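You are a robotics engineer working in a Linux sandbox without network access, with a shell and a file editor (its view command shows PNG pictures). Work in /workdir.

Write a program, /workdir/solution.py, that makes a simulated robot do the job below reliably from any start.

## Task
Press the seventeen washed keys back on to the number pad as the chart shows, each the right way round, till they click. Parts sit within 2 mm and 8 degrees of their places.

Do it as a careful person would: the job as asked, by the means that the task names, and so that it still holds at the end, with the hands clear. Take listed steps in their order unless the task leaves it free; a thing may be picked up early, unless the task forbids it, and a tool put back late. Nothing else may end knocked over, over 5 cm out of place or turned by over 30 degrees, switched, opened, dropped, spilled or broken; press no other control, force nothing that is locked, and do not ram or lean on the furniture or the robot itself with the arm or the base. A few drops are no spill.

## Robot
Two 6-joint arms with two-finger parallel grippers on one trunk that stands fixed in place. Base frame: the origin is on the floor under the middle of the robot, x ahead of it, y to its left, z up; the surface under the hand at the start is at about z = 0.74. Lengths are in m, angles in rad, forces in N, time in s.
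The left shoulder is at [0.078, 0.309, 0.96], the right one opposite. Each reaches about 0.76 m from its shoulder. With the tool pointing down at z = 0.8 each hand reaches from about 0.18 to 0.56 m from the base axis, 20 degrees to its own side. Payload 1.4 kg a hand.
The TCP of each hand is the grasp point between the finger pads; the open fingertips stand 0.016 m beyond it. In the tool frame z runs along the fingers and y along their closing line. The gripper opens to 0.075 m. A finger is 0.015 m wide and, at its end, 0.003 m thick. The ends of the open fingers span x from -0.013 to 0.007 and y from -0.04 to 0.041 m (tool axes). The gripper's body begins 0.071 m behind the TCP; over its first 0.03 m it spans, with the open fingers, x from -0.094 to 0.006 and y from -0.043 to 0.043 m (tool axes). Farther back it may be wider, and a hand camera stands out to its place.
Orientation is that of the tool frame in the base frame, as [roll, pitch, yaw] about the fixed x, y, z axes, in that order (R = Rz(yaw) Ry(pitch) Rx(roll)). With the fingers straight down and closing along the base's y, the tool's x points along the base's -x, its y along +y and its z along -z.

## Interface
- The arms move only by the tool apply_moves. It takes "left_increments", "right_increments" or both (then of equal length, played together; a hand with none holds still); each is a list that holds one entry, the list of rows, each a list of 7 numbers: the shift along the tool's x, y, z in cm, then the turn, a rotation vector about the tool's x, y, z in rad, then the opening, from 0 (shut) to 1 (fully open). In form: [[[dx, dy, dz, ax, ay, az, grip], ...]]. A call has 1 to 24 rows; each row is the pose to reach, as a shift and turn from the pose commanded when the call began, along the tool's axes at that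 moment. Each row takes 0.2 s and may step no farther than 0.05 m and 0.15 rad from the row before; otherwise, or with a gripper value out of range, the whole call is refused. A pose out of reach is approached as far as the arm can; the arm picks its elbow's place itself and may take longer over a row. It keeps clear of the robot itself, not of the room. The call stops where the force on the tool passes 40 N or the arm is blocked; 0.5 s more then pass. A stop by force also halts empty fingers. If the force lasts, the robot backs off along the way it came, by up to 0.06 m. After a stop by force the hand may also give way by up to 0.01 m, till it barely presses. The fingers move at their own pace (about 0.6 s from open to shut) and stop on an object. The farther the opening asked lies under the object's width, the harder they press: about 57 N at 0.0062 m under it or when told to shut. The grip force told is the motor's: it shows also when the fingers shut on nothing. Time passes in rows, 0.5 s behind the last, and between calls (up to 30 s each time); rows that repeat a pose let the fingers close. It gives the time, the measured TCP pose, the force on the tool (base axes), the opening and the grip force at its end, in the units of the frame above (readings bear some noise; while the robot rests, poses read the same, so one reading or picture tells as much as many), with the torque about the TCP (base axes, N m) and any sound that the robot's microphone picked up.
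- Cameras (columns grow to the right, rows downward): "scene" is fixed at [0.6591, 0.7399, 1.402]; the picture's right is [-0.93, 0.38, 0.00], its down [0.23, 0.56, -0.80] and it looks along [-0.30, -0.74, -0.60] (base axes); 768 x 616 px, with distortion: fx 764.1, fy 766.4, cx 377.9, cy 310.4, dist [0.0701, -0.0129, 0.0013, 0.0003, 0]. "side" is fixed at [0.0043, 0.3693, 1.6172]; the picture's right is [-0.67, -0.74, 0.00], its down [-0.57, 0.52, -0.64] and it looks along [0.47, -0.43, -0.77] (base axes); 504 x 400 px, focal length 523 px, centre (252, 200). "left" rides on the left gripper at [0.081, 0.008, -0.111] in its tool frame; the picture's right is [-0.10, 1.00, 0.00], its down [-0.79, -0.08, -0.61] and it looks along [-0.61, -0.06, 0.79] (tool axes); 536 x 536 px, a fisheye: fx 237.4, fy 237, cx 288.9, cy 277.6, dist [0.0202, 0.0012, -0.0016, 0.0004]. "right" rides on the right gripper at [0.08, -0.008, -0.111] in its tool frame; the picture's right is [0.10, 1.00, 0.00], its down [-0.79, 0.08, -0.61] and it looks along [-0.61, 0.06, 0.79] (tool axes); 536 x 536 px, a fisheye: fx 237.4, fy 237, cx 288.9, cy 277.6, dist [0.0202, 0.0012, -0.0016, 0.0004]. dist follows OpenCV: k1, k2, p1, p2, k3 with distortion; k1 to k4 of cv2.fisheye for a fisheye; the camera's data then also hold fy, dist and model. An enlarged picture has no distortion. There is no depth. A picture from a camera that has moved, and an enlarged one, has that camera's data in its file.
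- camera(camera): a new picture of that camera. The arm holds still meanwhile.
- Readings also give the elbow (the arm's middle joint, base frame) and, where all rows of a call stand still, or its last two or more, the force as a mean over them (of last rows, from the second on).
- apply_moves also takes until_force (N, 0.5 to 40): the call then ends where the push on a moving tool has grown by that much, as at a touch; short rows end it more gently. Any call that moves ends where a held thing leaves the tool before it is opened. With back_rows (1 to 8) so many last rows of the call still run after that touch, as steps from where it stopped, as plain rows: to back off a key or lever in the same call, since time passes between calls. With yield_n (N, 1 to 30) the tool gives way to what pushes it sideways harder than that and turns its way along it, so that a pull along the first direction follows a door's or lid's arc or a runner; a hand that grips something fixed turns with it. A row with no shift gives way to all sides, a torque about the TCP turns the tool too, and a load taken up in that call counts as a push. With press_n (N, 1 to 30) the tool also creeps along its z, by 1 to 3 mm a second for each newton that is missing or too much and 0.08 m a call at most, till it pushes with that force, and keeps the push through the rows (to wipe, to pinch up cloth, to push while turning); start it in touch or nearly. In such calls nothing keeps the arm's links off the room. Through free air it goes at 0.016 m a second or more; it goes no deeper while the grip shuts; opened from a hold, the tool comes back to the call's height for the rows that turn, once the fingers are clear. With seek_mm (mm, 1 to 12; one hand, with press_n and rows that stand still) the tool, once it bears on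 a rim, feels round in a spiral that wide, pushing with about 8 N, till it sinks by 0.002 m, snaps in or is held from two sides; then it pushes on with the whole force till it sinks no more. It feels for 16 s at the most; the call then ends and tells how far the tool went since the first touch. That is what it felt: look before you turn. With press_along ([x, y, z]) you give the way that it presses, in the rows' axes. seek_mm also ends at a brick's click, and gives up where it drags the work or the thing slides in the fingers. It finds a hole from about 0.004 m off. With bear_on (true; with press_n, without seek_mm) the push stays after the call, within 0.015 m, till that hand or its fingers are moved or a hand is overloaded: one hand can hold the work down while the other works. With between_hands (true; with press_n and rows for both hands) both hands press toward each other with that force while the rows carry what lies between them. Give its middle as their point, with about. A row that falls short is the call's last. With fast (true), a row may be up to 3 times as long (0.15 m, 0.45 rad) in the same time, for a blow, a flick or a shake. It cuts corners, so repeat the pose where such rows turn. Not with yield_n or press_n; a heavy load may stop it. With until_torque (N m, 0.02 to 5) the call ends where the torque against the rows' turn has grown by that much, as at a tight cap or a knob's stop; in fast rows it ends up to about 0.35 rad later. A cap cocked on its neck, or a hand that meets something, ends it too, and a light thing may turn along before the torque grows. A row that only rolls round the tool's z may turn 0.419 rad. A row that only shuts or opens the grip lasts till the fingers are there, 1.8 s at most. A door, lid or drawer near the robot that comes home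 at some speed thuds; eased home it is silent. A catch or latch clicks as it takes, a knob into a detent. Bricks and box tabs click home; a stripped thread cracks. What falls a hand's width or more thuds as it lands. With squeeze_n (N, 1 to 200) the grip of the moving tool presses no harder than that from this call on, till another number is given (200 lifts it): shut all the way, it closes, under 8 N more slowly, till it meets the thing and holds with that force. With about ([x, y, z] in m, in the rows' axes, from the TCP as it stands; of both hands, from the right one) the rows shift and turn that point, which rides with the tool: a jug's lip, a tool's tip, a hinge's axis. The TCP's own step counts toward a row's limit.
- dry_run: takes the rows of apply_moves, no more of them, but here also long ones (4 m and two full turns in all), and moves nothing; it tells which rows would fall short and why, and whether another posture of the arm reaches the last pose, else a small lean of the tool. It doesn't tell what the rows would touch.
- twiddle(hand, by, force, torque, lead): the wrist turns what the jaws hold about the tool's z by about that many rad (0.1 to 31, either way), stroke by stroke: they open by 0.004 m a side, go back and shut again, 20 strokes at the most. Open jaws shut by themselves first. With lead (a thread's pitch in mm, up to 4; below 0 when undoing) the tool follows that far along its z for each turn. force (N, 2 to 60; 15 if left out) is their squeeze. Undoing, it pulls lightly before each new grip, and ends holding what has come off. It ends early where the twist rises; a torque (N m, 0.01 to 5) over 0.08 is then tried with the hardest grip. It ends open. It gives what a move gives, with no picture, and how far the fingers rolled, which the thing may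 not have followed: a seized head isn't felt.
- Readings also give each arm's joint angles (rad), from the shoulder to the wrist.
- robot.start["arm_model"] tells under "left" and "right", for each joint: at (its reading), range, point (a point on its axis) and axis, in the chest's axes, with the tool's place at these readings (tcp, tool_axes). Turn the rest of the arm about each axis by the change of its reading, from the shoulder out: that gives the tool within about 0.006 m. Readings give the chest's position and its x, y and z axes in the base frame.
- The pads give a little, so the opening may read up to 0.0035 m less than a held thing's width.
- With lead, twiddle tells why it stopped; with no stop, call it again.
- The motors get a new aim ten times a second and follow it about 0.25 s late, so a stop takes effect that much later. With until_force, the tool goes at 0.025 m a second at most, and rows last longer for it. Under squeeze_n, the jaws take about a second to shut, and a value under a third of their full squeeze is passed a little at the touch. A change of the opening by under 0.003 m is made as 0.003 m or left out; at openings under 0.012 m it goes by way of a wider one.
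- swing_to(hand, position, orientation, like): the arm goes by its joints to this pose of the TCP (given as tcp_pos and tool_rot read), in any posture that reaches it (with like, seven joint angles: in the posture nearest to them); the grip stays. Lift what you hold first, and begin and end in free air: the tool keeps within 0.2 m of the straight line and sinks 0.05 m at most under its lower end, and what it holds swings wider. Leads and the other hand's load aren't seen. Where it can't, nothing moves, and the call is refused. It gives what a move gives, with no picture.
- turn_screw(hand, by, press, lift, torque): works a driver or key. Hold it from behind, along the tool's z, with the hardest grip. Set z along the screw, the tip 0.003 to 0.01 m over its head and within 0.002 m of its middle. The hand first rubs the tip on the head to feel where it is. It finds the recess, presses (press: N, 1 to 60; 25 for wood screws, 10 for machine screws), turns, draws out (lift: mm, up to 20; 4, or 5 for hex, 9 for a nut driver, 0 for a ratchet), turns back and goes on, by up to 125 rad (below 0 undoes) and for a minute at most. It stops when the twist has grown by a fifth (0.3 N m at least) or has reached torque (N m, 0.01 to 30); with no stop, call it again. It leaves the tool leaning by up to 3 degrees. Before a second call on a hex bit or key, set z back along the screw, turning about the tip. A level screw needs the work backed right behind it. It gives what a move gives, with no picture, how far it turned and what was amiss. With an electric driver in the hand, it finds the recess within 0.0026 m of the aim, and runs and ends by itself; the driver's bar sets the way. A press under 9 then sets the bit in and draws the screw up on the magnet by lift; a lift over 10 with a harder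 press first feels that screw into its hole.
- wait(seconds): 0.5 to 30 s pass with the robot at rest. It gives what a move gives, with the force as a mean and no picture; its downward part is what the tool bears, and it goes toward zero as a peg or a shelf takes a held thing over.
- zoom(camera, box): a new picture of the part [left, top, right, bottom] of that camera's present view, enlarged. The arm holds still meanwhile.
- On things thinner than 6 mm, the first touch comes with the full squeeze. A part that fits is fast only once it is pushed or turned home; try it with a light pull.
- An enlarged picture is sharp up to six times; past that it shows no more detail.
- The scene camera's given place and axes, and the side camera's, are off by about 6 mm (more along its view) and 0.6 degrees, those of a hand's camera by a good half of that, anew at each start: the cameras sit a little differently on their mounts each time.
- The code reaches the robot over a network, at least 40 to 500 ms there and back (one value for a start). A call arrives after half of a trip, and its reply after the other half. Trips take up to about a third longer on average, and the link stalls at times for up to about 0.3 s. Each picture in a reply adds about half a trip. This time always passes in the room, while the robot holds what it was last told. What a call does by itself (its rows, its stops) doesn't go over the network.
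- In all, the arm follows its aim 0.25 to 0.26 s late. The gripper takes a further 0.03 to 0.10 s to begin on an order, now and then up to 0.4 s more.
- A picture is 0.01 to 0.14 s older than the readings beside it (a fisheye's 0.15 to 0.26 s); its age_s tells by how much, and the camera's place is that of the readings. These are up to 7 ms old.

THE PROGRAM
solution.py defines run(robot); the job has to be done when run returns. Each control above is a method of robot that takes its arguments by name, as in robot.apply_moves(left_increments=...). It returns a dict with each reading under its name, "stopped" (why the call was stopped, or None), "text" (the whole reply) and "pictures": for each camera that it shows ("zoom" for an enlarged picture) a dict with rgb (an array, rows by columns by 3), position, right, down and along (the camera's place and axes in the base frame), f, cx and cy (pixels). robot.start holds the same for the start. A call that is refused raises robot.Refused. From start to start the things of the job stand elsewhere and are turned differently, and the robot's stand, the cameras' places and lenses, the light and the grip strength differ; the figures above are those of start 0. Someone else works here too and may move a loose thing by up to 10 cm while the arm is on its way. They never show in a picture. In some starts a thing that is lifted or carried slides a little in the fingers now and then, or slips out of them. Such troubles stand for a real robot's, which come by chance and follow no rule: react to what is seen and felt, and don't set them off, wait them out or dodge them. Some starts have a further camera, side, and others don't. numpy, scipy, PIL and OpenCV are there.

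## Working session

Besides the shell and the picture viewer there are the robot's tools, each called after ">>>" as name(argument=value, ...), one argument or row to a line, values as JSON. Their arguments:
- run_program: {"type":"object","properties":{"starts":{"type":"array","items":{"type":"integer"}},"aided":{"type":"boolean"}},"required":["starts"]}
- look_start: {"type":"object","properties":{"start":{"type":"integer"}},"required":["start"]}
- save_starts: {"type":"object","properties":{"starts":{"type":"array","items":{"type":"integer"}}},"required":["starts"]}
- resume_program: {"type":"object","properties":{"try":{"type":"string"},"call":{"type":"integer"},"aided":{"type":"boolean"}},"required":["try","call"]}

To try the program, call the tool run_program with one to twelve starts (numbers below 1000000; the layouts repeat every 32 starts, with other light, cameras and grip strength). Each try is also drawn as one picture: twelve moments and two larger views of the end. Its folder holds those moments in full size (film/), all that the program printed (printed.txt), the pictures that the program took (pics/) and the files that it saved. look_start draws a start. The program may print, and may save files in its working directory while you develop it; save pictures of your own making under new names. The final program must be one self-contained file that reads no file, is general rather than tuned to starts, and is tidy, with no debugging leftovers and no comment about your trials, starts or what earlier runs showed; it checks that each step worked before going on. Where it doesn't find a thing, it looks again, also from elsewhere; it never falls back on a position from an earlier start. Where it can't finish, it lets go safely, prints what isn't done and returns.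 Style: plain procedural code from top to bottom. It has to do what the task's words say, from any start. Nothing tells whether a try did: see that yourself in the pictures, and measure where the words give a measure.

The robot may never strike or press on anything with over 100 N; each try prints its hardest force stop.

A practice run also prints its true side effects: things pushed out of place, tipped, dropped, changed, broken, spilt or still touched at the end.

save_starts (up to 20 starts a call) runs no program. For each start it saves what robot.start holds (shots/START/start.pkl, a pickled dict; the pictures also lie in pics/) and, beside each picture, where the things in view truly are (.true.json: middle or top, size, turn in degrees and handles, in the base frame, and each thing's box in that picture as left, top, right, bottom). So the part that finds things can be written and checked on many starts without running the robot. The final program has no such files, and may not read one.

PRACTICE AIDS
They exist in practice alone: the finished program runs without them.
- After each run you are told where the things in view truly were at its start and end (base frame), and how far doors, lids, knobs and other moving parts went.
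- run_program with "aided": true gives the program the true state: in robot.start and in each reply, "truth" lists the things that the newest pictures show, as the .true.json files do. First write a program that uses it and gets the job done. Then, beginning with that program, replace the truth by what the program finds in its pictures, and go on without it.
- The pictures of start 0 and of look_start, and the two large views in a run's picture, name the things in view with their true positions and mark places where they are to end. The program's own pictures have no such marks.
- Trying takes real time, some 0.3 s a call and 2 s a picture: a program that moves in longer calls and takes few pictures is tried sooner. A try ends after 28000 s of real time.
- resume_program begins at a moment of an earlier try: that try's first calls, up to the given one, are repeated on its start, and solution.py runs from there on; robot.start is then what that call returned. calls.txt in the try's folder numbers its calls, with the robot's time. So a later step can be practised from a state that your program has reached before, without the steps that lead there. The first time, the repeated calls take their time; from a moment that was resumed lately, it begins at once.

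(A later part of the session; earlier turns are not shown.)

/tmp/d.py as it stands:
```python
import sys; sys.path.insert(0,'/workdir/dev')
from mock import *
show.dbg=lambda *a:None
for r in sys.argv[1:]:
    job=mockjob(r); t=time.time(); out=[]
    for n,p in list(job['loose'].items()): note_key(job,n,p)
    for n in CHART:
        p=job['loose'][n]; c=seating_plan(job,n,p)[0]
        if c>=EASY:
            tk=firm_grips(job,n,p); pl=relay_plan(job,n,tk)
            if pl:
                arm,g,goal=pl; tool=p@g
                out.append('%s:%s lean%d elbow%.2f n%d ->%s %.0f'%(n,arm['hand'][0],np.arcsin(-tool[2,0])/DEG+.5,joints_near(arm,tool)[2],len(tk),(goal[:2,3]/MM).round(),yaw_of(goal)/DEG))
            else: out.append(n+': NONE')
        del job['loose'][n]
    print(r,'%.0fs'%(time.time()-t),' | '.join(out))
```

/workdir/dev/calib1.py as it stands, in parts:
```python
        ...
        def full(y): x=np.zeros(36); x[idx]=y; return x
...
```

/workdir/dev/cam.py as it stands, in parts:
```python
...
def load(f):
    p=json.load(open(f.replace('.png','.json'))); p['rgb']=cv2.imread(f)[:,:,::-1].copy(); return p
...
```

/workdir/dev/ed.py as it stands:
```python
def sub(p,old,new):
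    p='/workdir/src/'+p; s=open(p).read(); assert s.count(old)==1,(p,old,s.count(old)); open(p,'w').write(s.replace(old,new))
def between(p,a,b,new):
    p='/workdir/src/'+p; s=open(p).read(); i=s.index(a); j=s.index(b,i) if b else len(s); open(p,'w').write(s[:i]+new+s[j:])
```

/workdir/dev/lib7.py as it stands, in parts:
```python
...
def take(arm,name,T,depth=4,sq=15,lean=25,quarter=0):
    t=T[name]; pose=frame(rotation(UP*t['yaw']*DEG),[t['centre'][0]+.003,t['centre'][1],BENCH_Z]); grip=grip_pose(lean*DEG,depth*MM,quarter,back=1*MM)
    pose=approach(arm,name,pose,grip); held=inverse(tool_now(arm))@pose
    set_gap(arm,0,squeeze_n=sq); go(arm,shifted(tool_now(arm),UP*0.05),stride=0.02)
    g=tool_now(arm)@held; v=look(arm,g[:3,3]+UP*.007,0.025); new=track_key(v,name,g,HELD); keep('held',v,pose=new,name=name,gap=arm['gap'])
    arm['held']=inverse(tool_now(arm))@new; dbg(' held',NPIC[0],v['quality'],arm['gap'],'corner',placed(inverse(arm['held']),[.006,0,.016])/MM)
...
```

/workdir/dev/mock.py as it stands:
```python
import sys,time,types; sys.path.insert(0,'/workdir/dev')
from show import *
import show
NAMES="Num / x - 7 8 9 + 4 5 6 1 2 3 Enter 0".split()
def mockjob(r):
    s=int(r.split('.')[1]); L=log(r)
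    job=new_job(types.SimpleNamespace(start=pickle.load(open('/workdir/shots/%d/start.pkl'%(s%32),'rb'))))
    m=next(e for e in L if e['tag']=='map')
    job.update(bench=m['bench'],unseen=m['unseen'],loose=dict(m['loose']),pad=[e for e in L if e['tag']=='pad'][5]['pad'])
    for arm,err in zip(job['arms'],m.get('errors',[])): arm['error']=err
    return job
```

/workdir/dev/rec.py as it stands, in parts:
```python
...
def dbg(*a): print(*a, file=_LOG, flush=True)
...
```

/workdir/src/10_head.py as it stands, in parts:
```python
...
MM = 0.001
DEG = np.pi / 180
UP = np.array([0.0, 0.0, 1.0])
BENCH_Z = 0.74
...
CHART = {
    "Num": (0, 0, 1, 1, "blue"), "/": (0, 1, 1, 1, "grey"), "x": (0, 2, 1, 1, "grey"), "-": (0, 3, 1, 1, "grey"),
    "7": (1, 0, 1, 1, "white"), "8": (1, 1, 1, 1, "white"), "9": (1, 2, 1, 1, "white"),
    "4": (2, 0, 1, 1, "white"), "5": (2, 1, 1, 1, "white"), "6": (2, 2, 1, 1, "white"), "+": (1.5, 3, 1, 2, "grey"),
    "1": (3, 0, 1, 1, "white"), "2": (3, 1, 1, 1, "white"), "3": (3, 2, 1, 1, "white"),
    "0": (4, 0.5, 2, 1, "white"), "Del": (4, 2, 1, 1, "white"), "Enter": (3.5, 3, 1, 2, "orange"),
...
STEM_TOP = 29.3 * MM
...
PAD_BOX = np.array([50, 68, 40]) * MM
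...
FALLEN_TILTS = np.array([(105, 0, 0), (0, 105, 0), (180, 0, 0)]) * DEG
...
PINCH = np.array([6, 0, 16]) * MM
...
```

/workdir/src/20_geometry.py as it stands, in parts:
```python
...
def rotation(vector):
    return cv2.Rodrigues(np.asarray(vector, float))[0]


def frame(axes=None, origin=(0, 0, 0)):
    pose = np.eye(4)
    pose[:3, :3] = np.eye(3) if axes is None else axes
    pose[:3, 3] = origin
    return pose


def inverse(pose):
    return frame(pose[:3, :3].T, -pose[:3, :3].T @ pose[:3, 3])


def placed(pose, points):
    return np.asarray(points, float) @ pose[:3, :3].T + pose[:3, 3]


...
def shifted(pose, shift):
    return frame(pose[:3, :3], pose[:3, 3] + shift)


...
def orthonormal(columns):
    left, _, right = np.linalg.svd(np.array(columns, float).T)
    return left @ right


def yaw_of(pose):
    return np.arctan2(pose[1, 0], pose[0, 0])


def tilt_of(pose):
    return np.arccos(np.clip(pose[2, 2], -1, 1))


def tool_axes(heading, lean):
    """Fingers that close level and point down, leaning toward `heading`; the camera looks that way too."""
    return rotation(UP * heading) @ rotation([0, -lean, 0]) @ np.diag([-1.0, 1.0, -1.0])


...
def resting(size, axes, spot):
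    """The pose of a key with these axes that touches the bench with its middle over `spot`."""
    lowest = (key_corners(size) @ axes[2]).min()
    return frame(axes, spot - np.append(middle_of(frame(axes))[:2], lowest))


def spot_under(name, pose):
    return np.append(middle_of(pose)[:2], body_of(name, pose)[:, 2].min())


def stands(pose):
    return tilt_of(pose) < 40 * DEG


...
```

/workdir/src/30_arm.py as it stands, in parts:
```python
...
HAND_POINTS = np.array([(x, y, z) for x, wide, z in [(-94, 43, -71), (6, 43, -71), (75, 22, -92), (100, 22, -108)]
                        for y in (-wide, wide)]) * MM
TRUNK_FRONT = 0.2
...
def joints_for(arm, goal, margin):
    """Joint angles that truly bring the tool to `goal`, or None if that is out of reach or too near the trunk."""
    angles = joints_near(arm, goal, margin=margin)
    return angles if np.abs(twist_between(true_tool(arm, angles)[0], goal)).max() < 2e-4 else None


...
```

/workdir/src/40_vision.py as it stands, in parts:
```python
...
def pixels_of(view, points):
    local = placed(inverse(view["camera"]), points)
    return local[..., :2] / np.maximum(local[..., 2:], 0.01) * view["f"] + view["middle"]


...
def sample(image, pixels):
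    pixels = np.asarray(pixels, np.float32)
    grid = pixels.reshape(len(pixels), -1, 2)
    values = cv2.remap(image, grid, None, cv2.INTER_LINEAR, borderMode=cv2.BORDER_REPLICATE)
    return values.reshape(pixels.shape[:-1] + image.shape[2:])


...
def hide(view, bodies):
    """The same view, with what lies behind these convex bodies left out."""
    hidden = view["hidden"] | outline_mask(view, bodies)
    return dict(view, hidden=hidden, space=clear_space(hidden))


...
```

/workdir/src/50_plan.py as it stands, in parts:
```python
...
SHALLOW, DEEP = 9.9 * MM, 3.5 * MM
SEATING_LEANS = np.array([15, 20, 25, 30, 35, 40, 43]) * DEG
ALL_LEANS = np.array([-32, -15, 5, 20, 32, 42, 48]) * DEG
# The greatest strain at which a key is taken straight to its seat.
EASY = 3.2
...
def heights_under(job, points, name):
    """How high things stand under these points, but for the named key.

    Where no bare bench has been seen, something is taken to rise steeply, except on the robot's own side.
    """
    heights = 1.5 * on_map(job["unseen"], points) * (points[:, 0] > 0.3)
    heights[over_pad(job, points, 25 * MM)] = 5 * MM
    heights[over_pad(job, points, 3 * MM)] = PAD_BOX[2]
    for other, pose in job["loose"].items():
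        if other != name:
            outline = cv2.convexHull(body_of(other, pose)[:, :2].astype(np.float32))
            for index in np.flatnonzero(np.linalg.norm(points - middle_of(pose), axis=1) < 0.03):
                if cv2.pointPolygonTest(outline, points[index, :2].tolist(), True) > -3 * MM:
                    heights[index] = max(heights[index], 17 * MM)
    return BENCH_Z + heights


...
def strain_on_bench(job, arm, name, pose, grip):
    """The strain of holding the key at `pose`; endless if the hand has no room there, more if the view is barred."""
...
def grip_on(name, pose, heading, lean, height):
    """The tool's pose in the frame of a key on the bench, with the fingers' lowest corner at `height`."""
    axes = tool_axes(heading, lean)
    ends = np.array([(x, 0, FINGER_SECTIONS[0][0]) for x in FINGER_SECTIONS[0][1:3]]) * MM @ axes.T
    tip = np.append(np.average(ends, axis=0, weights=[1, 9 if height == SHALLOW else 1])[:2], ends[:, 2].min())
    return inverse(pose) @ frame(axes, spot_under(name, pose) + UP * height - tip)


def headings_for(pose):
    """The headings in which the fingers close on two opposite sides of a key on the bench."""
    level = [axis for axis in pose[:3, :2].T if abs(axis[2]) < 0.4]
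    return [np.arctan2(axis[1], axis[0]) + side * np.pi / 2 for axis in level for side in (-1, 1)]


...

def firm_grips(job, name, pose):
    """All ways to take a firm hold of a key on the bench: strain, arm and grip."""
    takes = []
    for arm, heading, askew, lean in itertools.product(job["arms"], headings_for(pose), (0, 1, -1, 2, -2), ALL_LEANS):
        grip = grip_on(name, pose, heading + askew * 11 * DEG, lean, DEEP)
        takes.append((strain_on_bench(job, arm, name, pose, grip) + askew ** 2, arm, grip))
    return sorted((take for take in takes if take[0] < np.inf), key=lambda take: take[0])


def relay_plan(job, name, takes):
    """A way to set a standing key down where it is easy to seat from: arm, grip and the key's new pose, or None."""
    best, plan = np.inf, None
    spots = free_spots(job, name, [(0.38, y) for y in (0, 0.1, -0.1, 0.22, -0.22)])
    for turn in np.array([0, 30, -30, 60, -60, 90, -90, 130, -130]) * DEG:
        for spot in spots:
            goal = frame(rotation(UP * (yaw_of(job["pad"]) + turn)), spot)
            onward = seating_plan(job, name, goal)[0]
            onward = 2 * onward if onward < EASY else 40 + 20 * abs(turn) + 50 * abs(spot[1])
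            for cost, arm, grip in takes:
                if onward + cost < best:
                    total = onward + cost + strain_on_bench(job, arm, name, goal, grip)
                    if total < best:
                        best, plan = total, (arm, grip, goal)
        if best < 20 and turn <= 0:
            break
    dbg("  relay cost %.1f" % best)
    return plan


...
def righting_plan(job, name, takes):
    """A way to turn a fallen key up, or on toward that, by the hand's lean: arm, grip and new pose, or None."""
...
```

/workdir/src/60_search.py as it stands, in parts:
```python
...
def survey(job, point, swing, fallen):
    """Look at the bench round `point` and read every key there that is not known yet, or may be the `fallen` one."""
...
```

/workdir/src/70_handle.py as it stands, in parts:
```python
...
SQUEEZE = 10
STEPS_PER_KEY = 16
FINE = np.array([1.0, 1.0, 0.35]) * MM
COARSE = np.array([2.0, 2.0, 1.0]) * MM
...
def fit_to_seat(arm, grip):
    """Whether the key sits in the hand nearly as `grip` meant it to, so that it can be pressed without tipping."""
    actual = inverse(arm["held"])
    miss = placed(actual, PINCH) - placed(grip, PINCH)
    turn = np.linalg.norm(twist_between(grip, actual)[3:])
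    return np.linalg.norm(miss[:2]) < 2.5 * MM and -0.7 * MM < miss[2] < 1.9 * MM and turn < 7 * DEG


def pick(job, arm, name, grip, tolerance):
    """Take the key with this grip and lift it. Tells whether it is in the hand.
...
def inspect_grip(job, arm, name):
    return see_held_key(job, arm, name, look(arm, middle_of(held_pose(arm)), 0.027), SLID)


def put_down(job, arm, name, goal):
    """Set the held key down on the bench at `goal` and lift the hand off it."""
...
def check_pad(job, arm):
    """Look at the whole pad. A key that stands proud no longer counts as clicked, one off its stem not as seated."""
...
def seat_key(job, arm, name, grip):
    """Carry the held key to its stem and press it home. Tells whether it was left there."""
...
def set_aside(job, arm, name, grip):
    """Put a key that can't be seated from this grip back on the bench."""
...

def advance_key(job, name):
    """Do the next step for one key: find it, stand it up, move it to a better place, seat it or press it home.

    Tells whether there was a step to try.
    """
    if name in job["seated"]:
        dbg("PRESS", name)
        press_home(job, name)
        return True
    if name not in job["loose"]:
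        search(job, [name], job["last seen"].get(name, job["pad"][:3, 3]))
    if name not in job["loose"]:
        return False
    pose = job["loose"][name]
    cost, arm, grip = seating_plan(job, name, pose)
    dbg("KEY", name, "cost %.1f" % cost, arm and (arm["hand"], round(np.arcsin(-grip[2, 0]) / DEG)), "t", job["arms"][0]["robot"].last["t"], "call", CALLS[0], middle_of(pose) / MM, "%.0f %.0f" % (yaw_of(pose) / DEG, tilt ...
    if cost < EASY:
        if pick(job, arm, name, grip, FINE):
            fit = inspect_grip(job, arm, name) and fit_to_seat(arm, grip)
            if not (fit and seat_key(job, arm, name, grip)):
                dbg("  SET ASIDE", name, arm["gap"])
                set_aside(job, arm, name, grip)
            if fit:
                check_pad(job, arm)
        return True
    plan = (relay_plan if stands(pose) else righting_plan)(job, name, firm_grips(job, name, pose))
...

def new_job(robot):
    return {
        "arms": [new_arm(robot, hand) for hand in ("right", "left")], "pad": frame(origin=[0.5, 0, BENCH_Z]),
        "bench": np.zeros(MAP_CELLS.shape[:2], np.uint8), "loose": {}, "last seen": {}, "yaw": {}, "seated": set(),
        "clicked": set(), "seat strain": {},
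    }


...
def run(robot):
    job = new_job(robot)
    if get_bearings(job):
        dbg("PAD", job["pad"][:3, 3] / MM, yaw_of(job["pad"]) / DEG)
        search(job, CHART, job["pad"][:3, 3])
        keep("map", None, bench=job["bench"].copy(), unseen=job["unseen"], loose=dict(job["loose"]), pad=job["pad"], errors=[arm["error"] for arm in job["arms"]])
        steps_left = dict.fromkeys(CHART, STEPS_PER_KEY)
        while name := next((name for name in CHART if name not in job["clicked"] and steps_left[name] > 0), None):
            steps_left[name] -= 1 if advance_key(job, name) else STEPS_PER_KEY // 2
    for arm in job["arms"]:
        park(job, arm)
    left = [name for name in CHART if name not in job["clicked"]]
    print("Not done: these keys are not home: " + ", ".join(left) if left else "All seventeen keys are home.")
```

View /tmp/m.png

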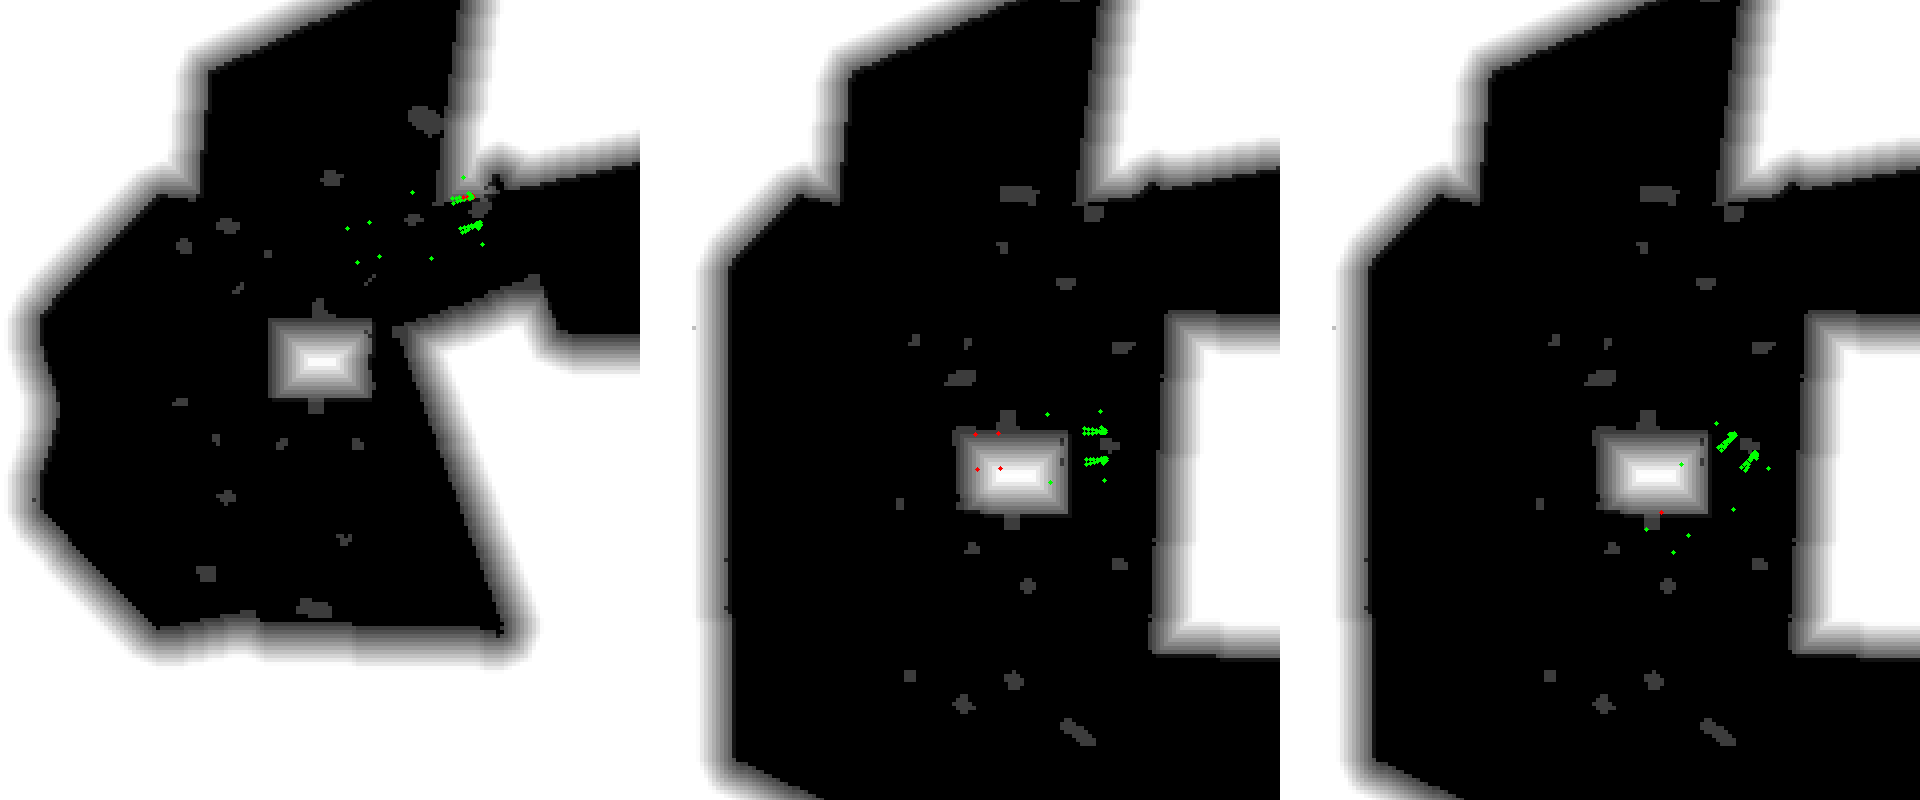

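```bash
cd /workdir && grep -n "KEY 3" -A6 runs/022_start12/dbg.txt | head -30; python - <<'E'
import sys; sys.path.insert(0,'/workdir/dev')
from mock import *
job=mockjob('22.12'); arm=job['arms'][1]
print(arm['limits'].round(2).tolist(), arm['foot'].round(3).tolist())
for lean in (0,15,25,30,35,38,42,45,48,55,60):
    out=[]
    for r in np.arange(0.5,0.74,0.002):
        axes=tool_axes(0,lean*DEG); tool=frame(axes,np.array([arm['foot'][0]+r,arm['foot'][1],BENCH_Z+0.0035])-axes@PINCH)
        a=joints_for(arm,tool,0.0)
        if a is not None: out.append((r,a[2]))
    out=np.array(out)
    print(lean,[ (e,round(float(np.interp(-e,-out[:,1],out[:,0])),3)) for e in (1.0,0.8,0.6,0.52,0.43)] if len(out) else None)
t=json.load(open('/workdir/shots/12/pics/000_scene.true.json')); print(str(t)[:900])
E
```

```text
345:KEY 3 cost inf ('left', 25) t 1248.9 call 669 [676.7  42.1 748.5] -71 0
346-  relay cost inf
347-KEY 0 cost inf ('left', 20) t 1248.9 call 669 [494.  -39.5 748.4] -5 0
348-  relay cost 0.5
349-  relay right 20 [360.   0. 740.] -90 0
350-   see 0 175 [0.97, 0.95] [ 0.9 -2.2 -2.7 -0.1 -0.4  0.6]
351-   see 0 176 [0.93, 0.62] [ 0.1  0.2 -0.9 -1.8 -0.5 -0.6]
[[-2.58, -1.54, 0.42, -1.54, 0.03, -2.06], [3.02, 2.06, 3.05, 1.54, 3.11, 2.06]] [0.06, 0.3, 0.919]
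0 None
15 [(1.0, 0.517), (0.8, 0.533), (0.6, 0.545), (0.52, 0.548), (0.43, 0.55)]
25 [(1.0, 0.563), (0.8, 0.579), (0.6, 0.59), (0.52, 0.593), (0.43, 0.596)]
30 [(1.0, 0.585), (0.8, 0.601), (0.6, 0.613), (0.52, 0.616), (0.43, 0.618)]
35 [(1.0, 0.607), (0.8, 0.623), (0.6, 0.634), (0.52, 0.637), (0.43, 0.64)]
38 [(1.0, 0.62), (0.8, 0.636), (0.6, 0.647), (0.52, 0.65), (0.43, 0.652)]
42 [(1.0, 0.636), (0.8, 0.652), (0.6, 0.663), (0.52, 0.666), (0.43, 0.668)]
45 [(1.0, 0.647), (0.8, 0.664), (0.6, 0.675), (0.52, 0.678), (0.43, 0.68)]
48 [(1.0, 0.659), (0.8, 0.675), (0.6, 0.686), (0.52, 0.689), (0.43, 0.69)]
55 [(1.0, 0.682), (0.8, 0.698), (0.6, 0.709), (0.52, 0.712), (0.43, 0.714)]
60 [(1.0, 0.697), (0.8, 0.713), (0.6, 0.724), (0.52, 0.727), (0.43, 0.728)]
{'time_s': 0.0, 'things': [{'name': 'blue key', 'centre': [0.538, -0.203, 0.747], 'size': [0.018, 0.018, 0.014], 'yaw': -74.0, 'tilt': 0, 'foot_top_z': [0.74, 0.754], 'box': [522, 490, 552, 516]}, {'name': 'grey key', 'centre': [0.55, 0.324, 0.747], 'size': [0.018, 0.018, 0.014], 'yaw': -33.0, 'tilt': 0, 'foot_top_z': [0.74, 0.754], 'box': [321, 338, 335, 351]}, {'name': 'grey key', 'centre': [0.419, 0.318, 0.747], 'size': [0.018, 0.018, 0.014], 'yaw': -84.0, 'tilt': 0, 'foot_top_z': [0.74, 0.754], 'box': [233, 348, 249, 362]}, {'name': 'grey key', 'centre': [0.681, 0.184, 0.747], 'size': [0.018, 0.018, 0.014], 'yaw': -93.0, 'tilt': 0, 'foot_top_z': [0.74, 0.754], 'box': [446, 354, 463, 368]}, {'name': 'white key', 'centre': [0.43, -0.093, 0.747], 'size': [0.018, 0.018, 0.014], 'yaw': -70.0, 'tilt': 0, 'foot_top_z': [0.74, 0.754], 'box': [358, 460, 384, 484]}, {'name': 'white key', 'cent
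```

View /workdir/shots/12/pics/000_scene.png

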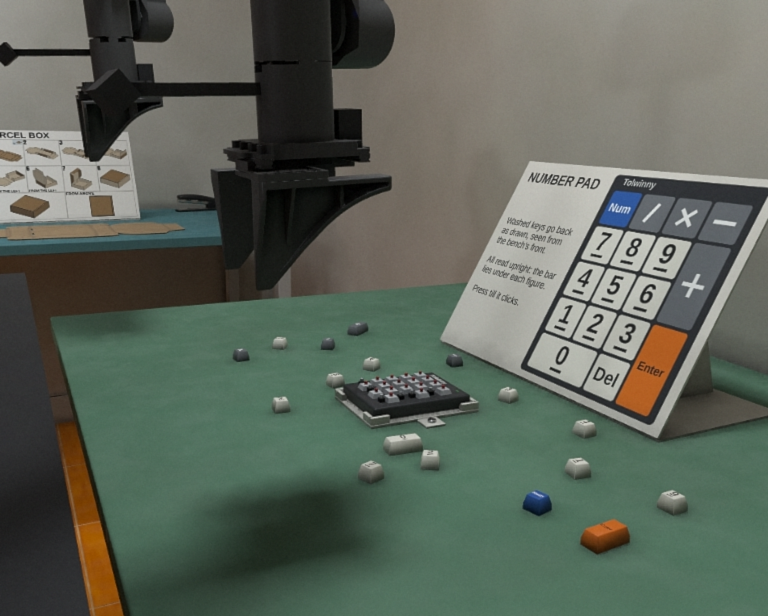

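```bash
cd /workdir && cat >> dev/mock.py <<'E'
def scenejob(s):
    st=pickle.load(open('/workdir/shots/%d/start.pkl'%s,'rb'))
    job=new_job(types.SimpleNamespace(start=st)); p=st['pictures']['scene']
    K=np.array([[p['f'],0,p['cx']],[0,p.get('fy',p['f']),p['cy']],[0,0,1]])
    rgb=np.asarray(p['rgb'])
    if 'dist' in p: rgb=cv2.undistort(rgb,K,np.array(p['dist']),None,np.array([[p['f'],0,p['cx']],[0,p['f'],p['cy']],[0,0,1]]))
    view=dict(rgb=rgb.astype(np.float32),f=p['f'],middle=np.array([p['cx'],p['cy']]),camera=frame(orthonormal([p['right'],p['down'],p['along']]),p['position']))
    view=hide(dict(view,hidden=np.zeros(rgb.shape[:2],np.uint8)),[])
    T=json.load(open('/workdir/shots/%d/pics/000_scene.true.json'%s))['things']
    P=np.array([t['centre'] for t in T],float); U=np.array([[(t['box'][0]+t['box'][2])/2,(t['box'][1]+t['box'][3])/2] for t in T],float)
    inv=inverse(view['camera']); 
    ok,r,t=cv2.solvePnP(P,U,K,np.array(p.get('dist',[0]*5),float),cv2.Rodrigues(inv[:3,:3])[0],inv[:3,3].copy().reshape(3,1),True)
    view['camera']=inverse(frame(rotation(r.ravel()),t.ravel()))
    return job,view,T
E
python - <<'E'
import sys; sys.path.insert(0,'/workdir/dev')
from mock import *
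ims=[]
for s in range(32):
    job,view,T=scenejob(s)
    g=np.stack(np.meshgrid(np.arange(0.85,0.25,-0.002),np.arange(0.5,-0.5,-0.002),indexing='ij'),-1); g=np.dstack([g,np.full(g.shape[:2],BENCH_Z+0.005)])
    im=sample(view['rgb'],pixels_of(view,g))[...,::-1].astype(np.uint8).copy()
    for y in (0.3,-0.3): cv2.circle(im,(int((0.5-y)/0.002),int((0.85-0.06)/0.002)),int(0.64/0.002),(0,255,255),1)
    cv2.putText(im,'%d (%d)'%(s,len(T)),(5,28),0,1,(0,255,255),2); ims.append(im)
cv2.imwrite('/tmp/m.png',np.vstack([np.hstack(ims[i:i+4]) for i in range(0,16,4)]))
cv2.imwrite('/tmp/m2.png',np.vstack([np.hstack(ims[i:i+4]) for i in range(16,32,4)]))
E
```

```text
Traceback (most recent call last):
  File "<stdin>", line 5, in <module>
  File "/workdir/dev/mock.py", line 21, in scenejob
    P=np.array([t['centre'] for t in T],float); U=np.array([[(t['box'][0]+t['box'][2])/2,(t['box'][1]+t['box'][3])/2] for t in T],float)
                                                              ~^^^^^^^
KeyError: 'box'
```

View /tmp/m.png

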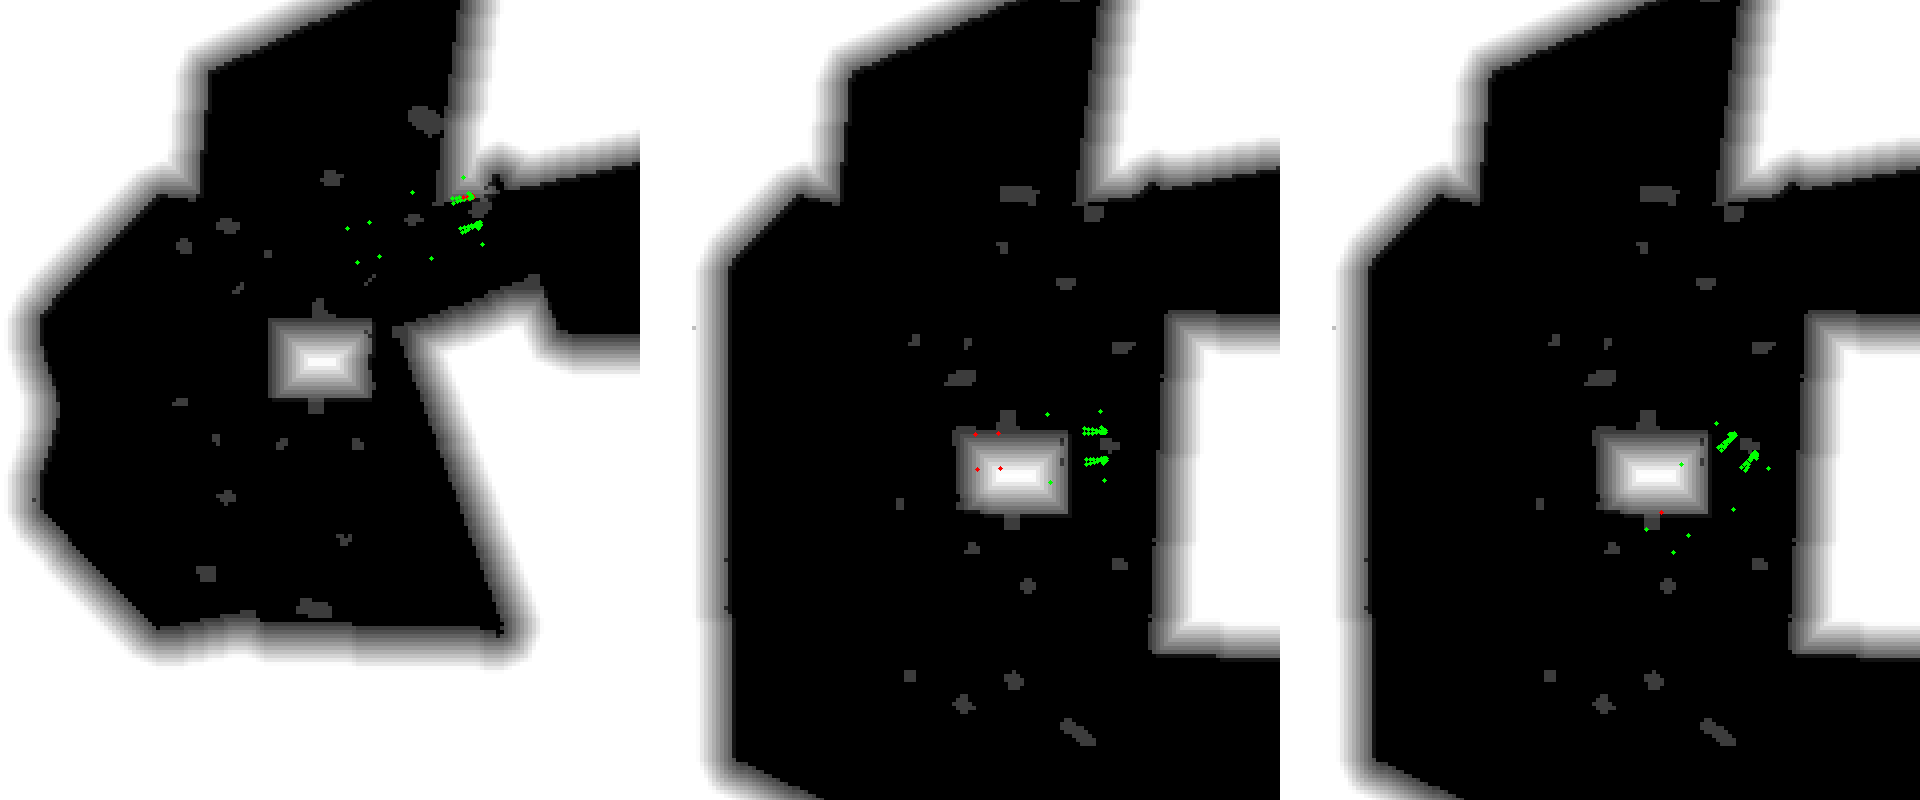

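View /tmp/m2.png

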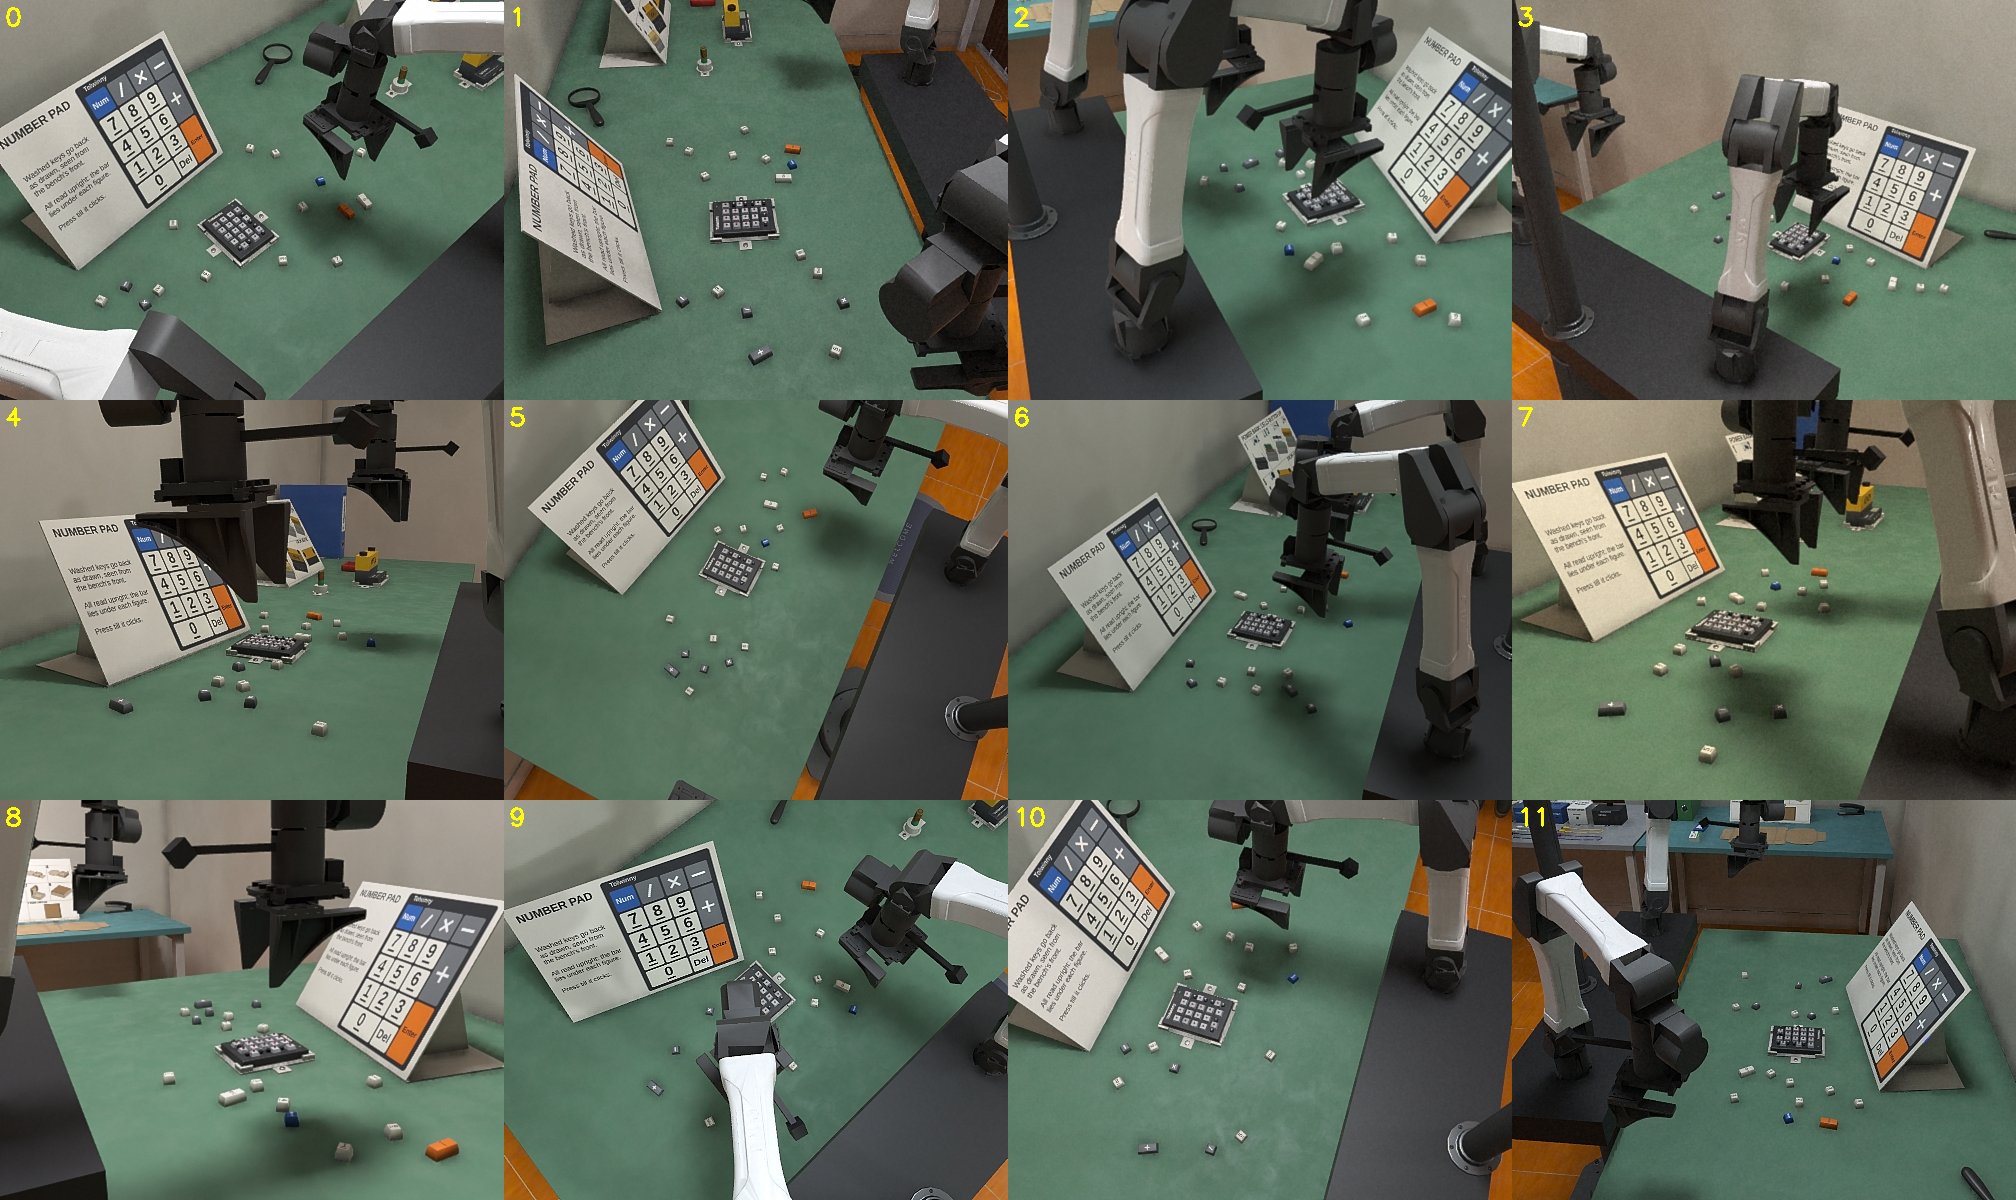

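```bash
cd /workdir && python - <<'E'
import sys; sys.path.insert(0,'dev')
from ed import sub, between
sub('30_arm.py',"for y in (-wide, wide)]) * MM","for y in (-wide, 0, wide)]) * MM")
sub('50_plan.py',"np.array([-32, -15, 5, 20, 32, 42, 48])","np.array([-32, -15, 5, 20, 32, 38, 43, 48])")
sub('50_plan.py',"= PAD_BOX[2]\n","= PAD_BOX[2] if job[\"seated\"] else STEM_TOP\n")
between('50_plan.py',"def firm_grips","def relay_plan",'''def firm_grips(job, name, pose):
    """Ways to take a firm hold of a key on the bench: strain, arm and grip.

    Where a square grip on its middle is hard, they include grips that are askew or on its near end.
    """
    takes = []
    for short, askew in itertools.product((0, 1), (0, 1, -1, 2, -2)):
        for arm, heading, lean in itertools.product(job["arms"], headings_for(pose), ALL_LEANS):
            grip = grip_on(name, pose, heading + askew * 11 * DEG, lean, DEEP)
            grip = inverse(pose) @ shifted(pose @ grip, rotation(UP * heading) @ [-4 * MM, 0, 2.5 * MM] * short)
            takes.append((strain_on_bench(job, arm, name, pose, grip) + askew ** 2 + 2 * short, arm, grip))
        if min(take[0] for take in takes) < EASY:
            break
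    return sorted((take for take in takes if take[0] < np.inf), key=lambda take: take[0])


''')
between('70_handle.py',"def advance_key","def advance_key",'''def relay_key(job, name):
    """Move a key on the bench to where it is easier to seat from, or stand it up. Tells whether a way was found."""
    pose = job["loose"][name]
    plan = (relay_plan if stands(pose) else righting_plan)(job, name, firm_grips(job, name, pose))
    if plan is None:
        dbg("  NO PLAN", name)
        for swing in (0.5, -0.5):
            survey(job, spot_under(name, pose), swing, None)
        del job["loose"][name]
        return False
    arm, grip, goal = plan
    dbg("  relay", name, arm["hand"], round(np.arcsin(-(pose @ grip)[2, 0]) / DEG), goal[:3, 3] / MM, "%.0f %.0f" % (yaw_of(goal) / DEG, tilt_of(goal) / DEG))
    if pick(job, arm, name, grip, COARSE):
        inspect_grip(job, arm, name)
        put_down(job, arm, name, goal)
    return True


def clear_behind_pad(job):
    """Bring forward the keys that lie behind the pad, while the hand's camera can still pass low over it."""
    for name in 2 * list(CHART):
        if name in job["loose"]:
            across, back, _ = placed(inverse(job["pad"]), job["loose"][name][:3, 3])
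            if back > PAD_BOX[1] and abs(across) < 0.14:
                relay_key(job, name)


''')
between('70_handle.py',"    if cost < EASY:\n","def new_job",'''    if cost > EASY:
        return relay_key(job, name)
    if pick(job, arm, name, grip, FINE):
        fit = inspect_grip(job, arm, name) and fit_to_seat(arm, grip)
        if not (fit and seat_key(job, arm, name, grip)):
            dbg("  SET ASIDE", name, arm["gap"])
            set_aside(job, arm, name, grip)
        if fit:
            check_pad(job, arm)
    return True


''')
sub('70_handle.py',"        steps_left = dict","        clear_behind_pad(job)\n        steps_left = dict")
sub('70_handle.py',"STEPS_PER_KEY // 2","STEPS_PER_KEY // 3")
sub('70_handle.py',"STEPS_PER_KEY = 16","STEPS_PER_KEY = 18")
E
sh dev/build.sh; python /tmp/d.py 22.12 22.10 22.5 22.16; cat > /tmp/e.py <<'E'
import sys; sys.path.insert(0,'/workdir/dev')
from mock import *
show.dbg=lambda *a:None
job=mockjob('22.6'); n='5'
for k in list(job['loose'])[:9]: del job['loose'][k]
for spot in ((0.379,0.128),(0.55,-0.3),(0.45,0.2)):
  for tilt in FALLEN_TILTS[[0,2]]:
    for yaw in range(13,360 if tilt[0]<3 else 90,60):
        p=resting((1,1),rotation(UP*yaw*DEG)@rotation(tilt),np.array([*spot,BENCH_Z])); t=time.time(); out=[]
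        for i in range(6):
            job['loose'][n]=p
            tk=firm_grips(job,n,p); pl=righting_plan(job,n,tk)
            if not pl: out.append('NONE %d'%len(tk)); break
            arm,g,goal=pl; out.append('%s lean %d->%d tilt %.0f at %s'%(arm['hand'][0],np.arcsin(-(p@g)[2,0])/DEG,np.arcsin(-(goal@g)[2,0])/DEG,tilt_of(goal)/DEG,(goal[:2,3]/MM).round()))
            if stands(goal): break
            want=105*DEG if tilt_of(goal)<142*DEG else np.pi
            ax=np.cross(UP,goal[:3,2]); ax/=np.linalg.norm(ax)+1e-9
            p=resting((1,1),rotation(ax*(want-tilt_of(goal)))@goal[:3,:3],spot_under(n,goal))
        print(spot,int(tilt[0]/DEG),yaw,'%.0fs'%(time.time()-t),' | '.join(out),flush=True)
E
timeout 400 python /tmp/e.py
```

```text
22.12 15s Num:r lean20 elbow1.40 n18 ->[380.   0.] -90 | -:l lean43 elbow1.00 n3 ->[380.   0.] -90 | 9:r lean38 elbow1.23 n4 ->[380.   0.] -90 | 4:r lean48 elbow0.84 n13 ->[380.   0.] -90 | 1:r lean32 elbow1.11 n4 ->[380.   0.] -90 | 2:r lean20 elbow1.39 n16 ->[380.   0.] -90 | 3:l lean48 elbow0.74 n1 ->[380. -80.] -90 | 0:r lean20 elbow1.18 n21 ->[380.   0.] -90 | Enter:r lean20 elbow1.32 n17 ->[380.   0.] -90
22.10 7s -:l lean43 elbow1.17 n7 ->[380.   0.] -90 | 8:l lean32 elbow1.18 n6 ->[380.   0.] -90 | 4:r lean20 elbow1.07 n13 ->[ 360. -220.] -90 | +:l lean20 elbow1.65 n14 ->[380.   0.] -90 | 0:r lean32 elbow1.18 n8 ->[ 380. -260.] -90 | Del:l lean20 elbow1.46 n17 ->[380.   0.] -90
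22.5 6s /:l lean20 elbow1.15 n13 ->[380. -20.] -90 | -:l lean20 elbow1.62 n19 ->[380. -20.] -90 | 8:l lean43 elbow1.12 n8 ->[380. -20.] -90 | 5:l lean20 elbow1.73 n14 ->[380. -20.] -90 | +:l lean20 elbow1.31 n13 ->[380.   0.] -90 | 3:r lean32 elbow1.05 n7 ->[ 400. -240.] -90
22.16 7s 7:r lean20 elbow1.50 n21 ->[380.   0.] -89 | 9:r lean32 elbow1.21 n5 ->[380.   0.] -89 | 4:r lean32 elbow1.44 n15 ->[380.   0.] -89 | 1:r lean20 elbow2.00 n13 ->[380.   0.] -89 | 2:l lean38 elbow1.08 n6 ->[380.   0.] -89 | 0:r lean20 elbow1.01 n5 ->[380.   0.] -59
(0.379, 0.128) 105 13 0s r lean 43->-32 tilt 30 at [ 343. -219.]
(0.379, 0.128) 105 73 3s r lean -14->-14 tilt 105 at [ 306. -177.] | r lean 5->5 tilt 105 at [ 347. -219.] | r lean 5->5 tilt 105 at [ 347. -218.] | r lean 5->5 tilt 105 at [ 467. -402.] | r lean 19->19 tilt 105 at [ 407. -218.] | r lean 37->-32 tilt 35 at [ 344. -219.]
(0.379, 0.128) 105 133 1s l lean -32->47 tilt 25 at [377. 221.]
(0.379, 0.128) 105 193 0s l lean 38->-32 tilt 35 at [263. 158.]
(0.379, 0.128) 105 253 1s r lean 48->-32 tilt 25 at [ 343. -219.]
(0.379, 0.128) 105 313 0s r lean 48->-32 tilt 25 at [ 343. -219.]
(0.379, 0.128) 180 13 2s r lean 42->-31 tilt 105 at [ 347. -218.] | r lean 5->5 tilt 105 at [ 467. -402.] | r lean 20->20 tilt 105 at [ 407. -218.] | r lean 37->-32 tilt 35 at [ 344. -219.]
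(0.379, 0.128) 180 73 3s r lean 42->-31 tilt 105 at [ 347. -218.] | r lean 4->4 tilt 105 at [ 347. -218.] | r lean 4->4 tilt 105 at [ 467. -402.] | r lean 19->19 tilt 105 at [ 347. -218.] | r lean 4->4 tilt 105 at [ 347. -218.] | r lean 4->4 tilt 105 at [ 467. -402.]
(0.55, -0.3) 105 13 2s r lean 5->5 tilt 105 at [ 347. -218.] | r lean 5->5 tilt 105 at [ 347. -218.] | r lean 5->5 tilt 105 at [ 467. -402.] | r lean 20->20 tilt 105 at [ 407. -218.] | r lean 38->-32 tilt 35 at [ 344. -219.]
(0.55, -0.3) 105 73 1s r lean 19->20 tilt 105 at [ 297. -174.] | r lean 37->-31 tilt 35 at [ 344. -219.]
(0.55, -0.3) 105 133 1s r lean 20->20 tilt 105 at [ 297. -174.] | r lean 38->-32 tilt 35 at [ 344. -219.]
(0.55, -0.3) 105 193 1s r lean 48->-32 tilt 25 at [ 343. -219.]
(0.55, -0.3) 105 253 0s r lean 48->-32 tilt 25 at [ 343. -219.]
(0.55, -0.3) 105 313 0s r lean 48->-32 tilt 25 at [ 343. -219.]
(0.55, -0.3) 180 13 2s r lean 42->-31 tilt 105 at [ 347. -218.] | r lean 5->5 tilt 105 at [ 467. -402.] | r lean 20->20 tilt 105 at [ 407. -218.] | r lean 37->-32 tilt 35 at [ 344. -219.]
(0.55, -0.3) 180 73 1s r lean 42->-31 tilt 105 at [ 347. -218.] | r lean 4->4 tilt 105 at [ 407. -218.] | r lean 37->-31 tilt 35 at [ 344. -219.]
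(0.45, 0.2) 105 13 0s l lean -32->48 tilt 25 at [377. 221.]
(0.45, 0.2) 105 73 1s l lean 19->20 tilt 105 at [304. 125.] | l lean 4->4 tilt 105 at [447. 219.] | l lean 37->-31 tilt 35 at [263. 158.]
(0.45, 0.2) 105 133 1s l lean -14->-14 tilt 105 at [447. 219.] | l lean 38->-32 tilt 35 at [263. 158.]
(0.45, 0.2) 105 193 0s l lean 5->5 tilt 105 at [386. 157.] | l lean 38->-32 tilt 35 at [263. 158.]
(0.45, 0.2) 105 253 0s l lean 38->-31 tilt 35 at [263. 158.]
(0.45, 0.2) 105 313 0s l lean 48->-32 tilt 25 at [262. 158.]
(0.45, 0.2) 180 13 2s l lean 42->-31 tilt 105 at [266. 156.] | l lean -31->-31 tilt 105 at [266. 156.] | l lean -31->-31 tilt 105 at [265. 136.] | l lean -31->-31 tilt 105 at [266. 156.] | l lean -31->-31 tilt 105 at [266. 156.] | l lean -31->-31 tilt 105 at [266. 156.]
(0.45, 0.2) 180 73 3s l lean 42->-31 tilt 105 at [266. 156.] | l lean -31->-31 tilt 105 at [266. 156.] | l lean -31->-31 tilt 105 at [265. 136.] | l lean -31->-31 tilt 105 at [266. 156.] | l lean -31->-31 tilt 105 at [266. 156.] | l lean -31->-31 tilt 105 at [266. 156.]
```

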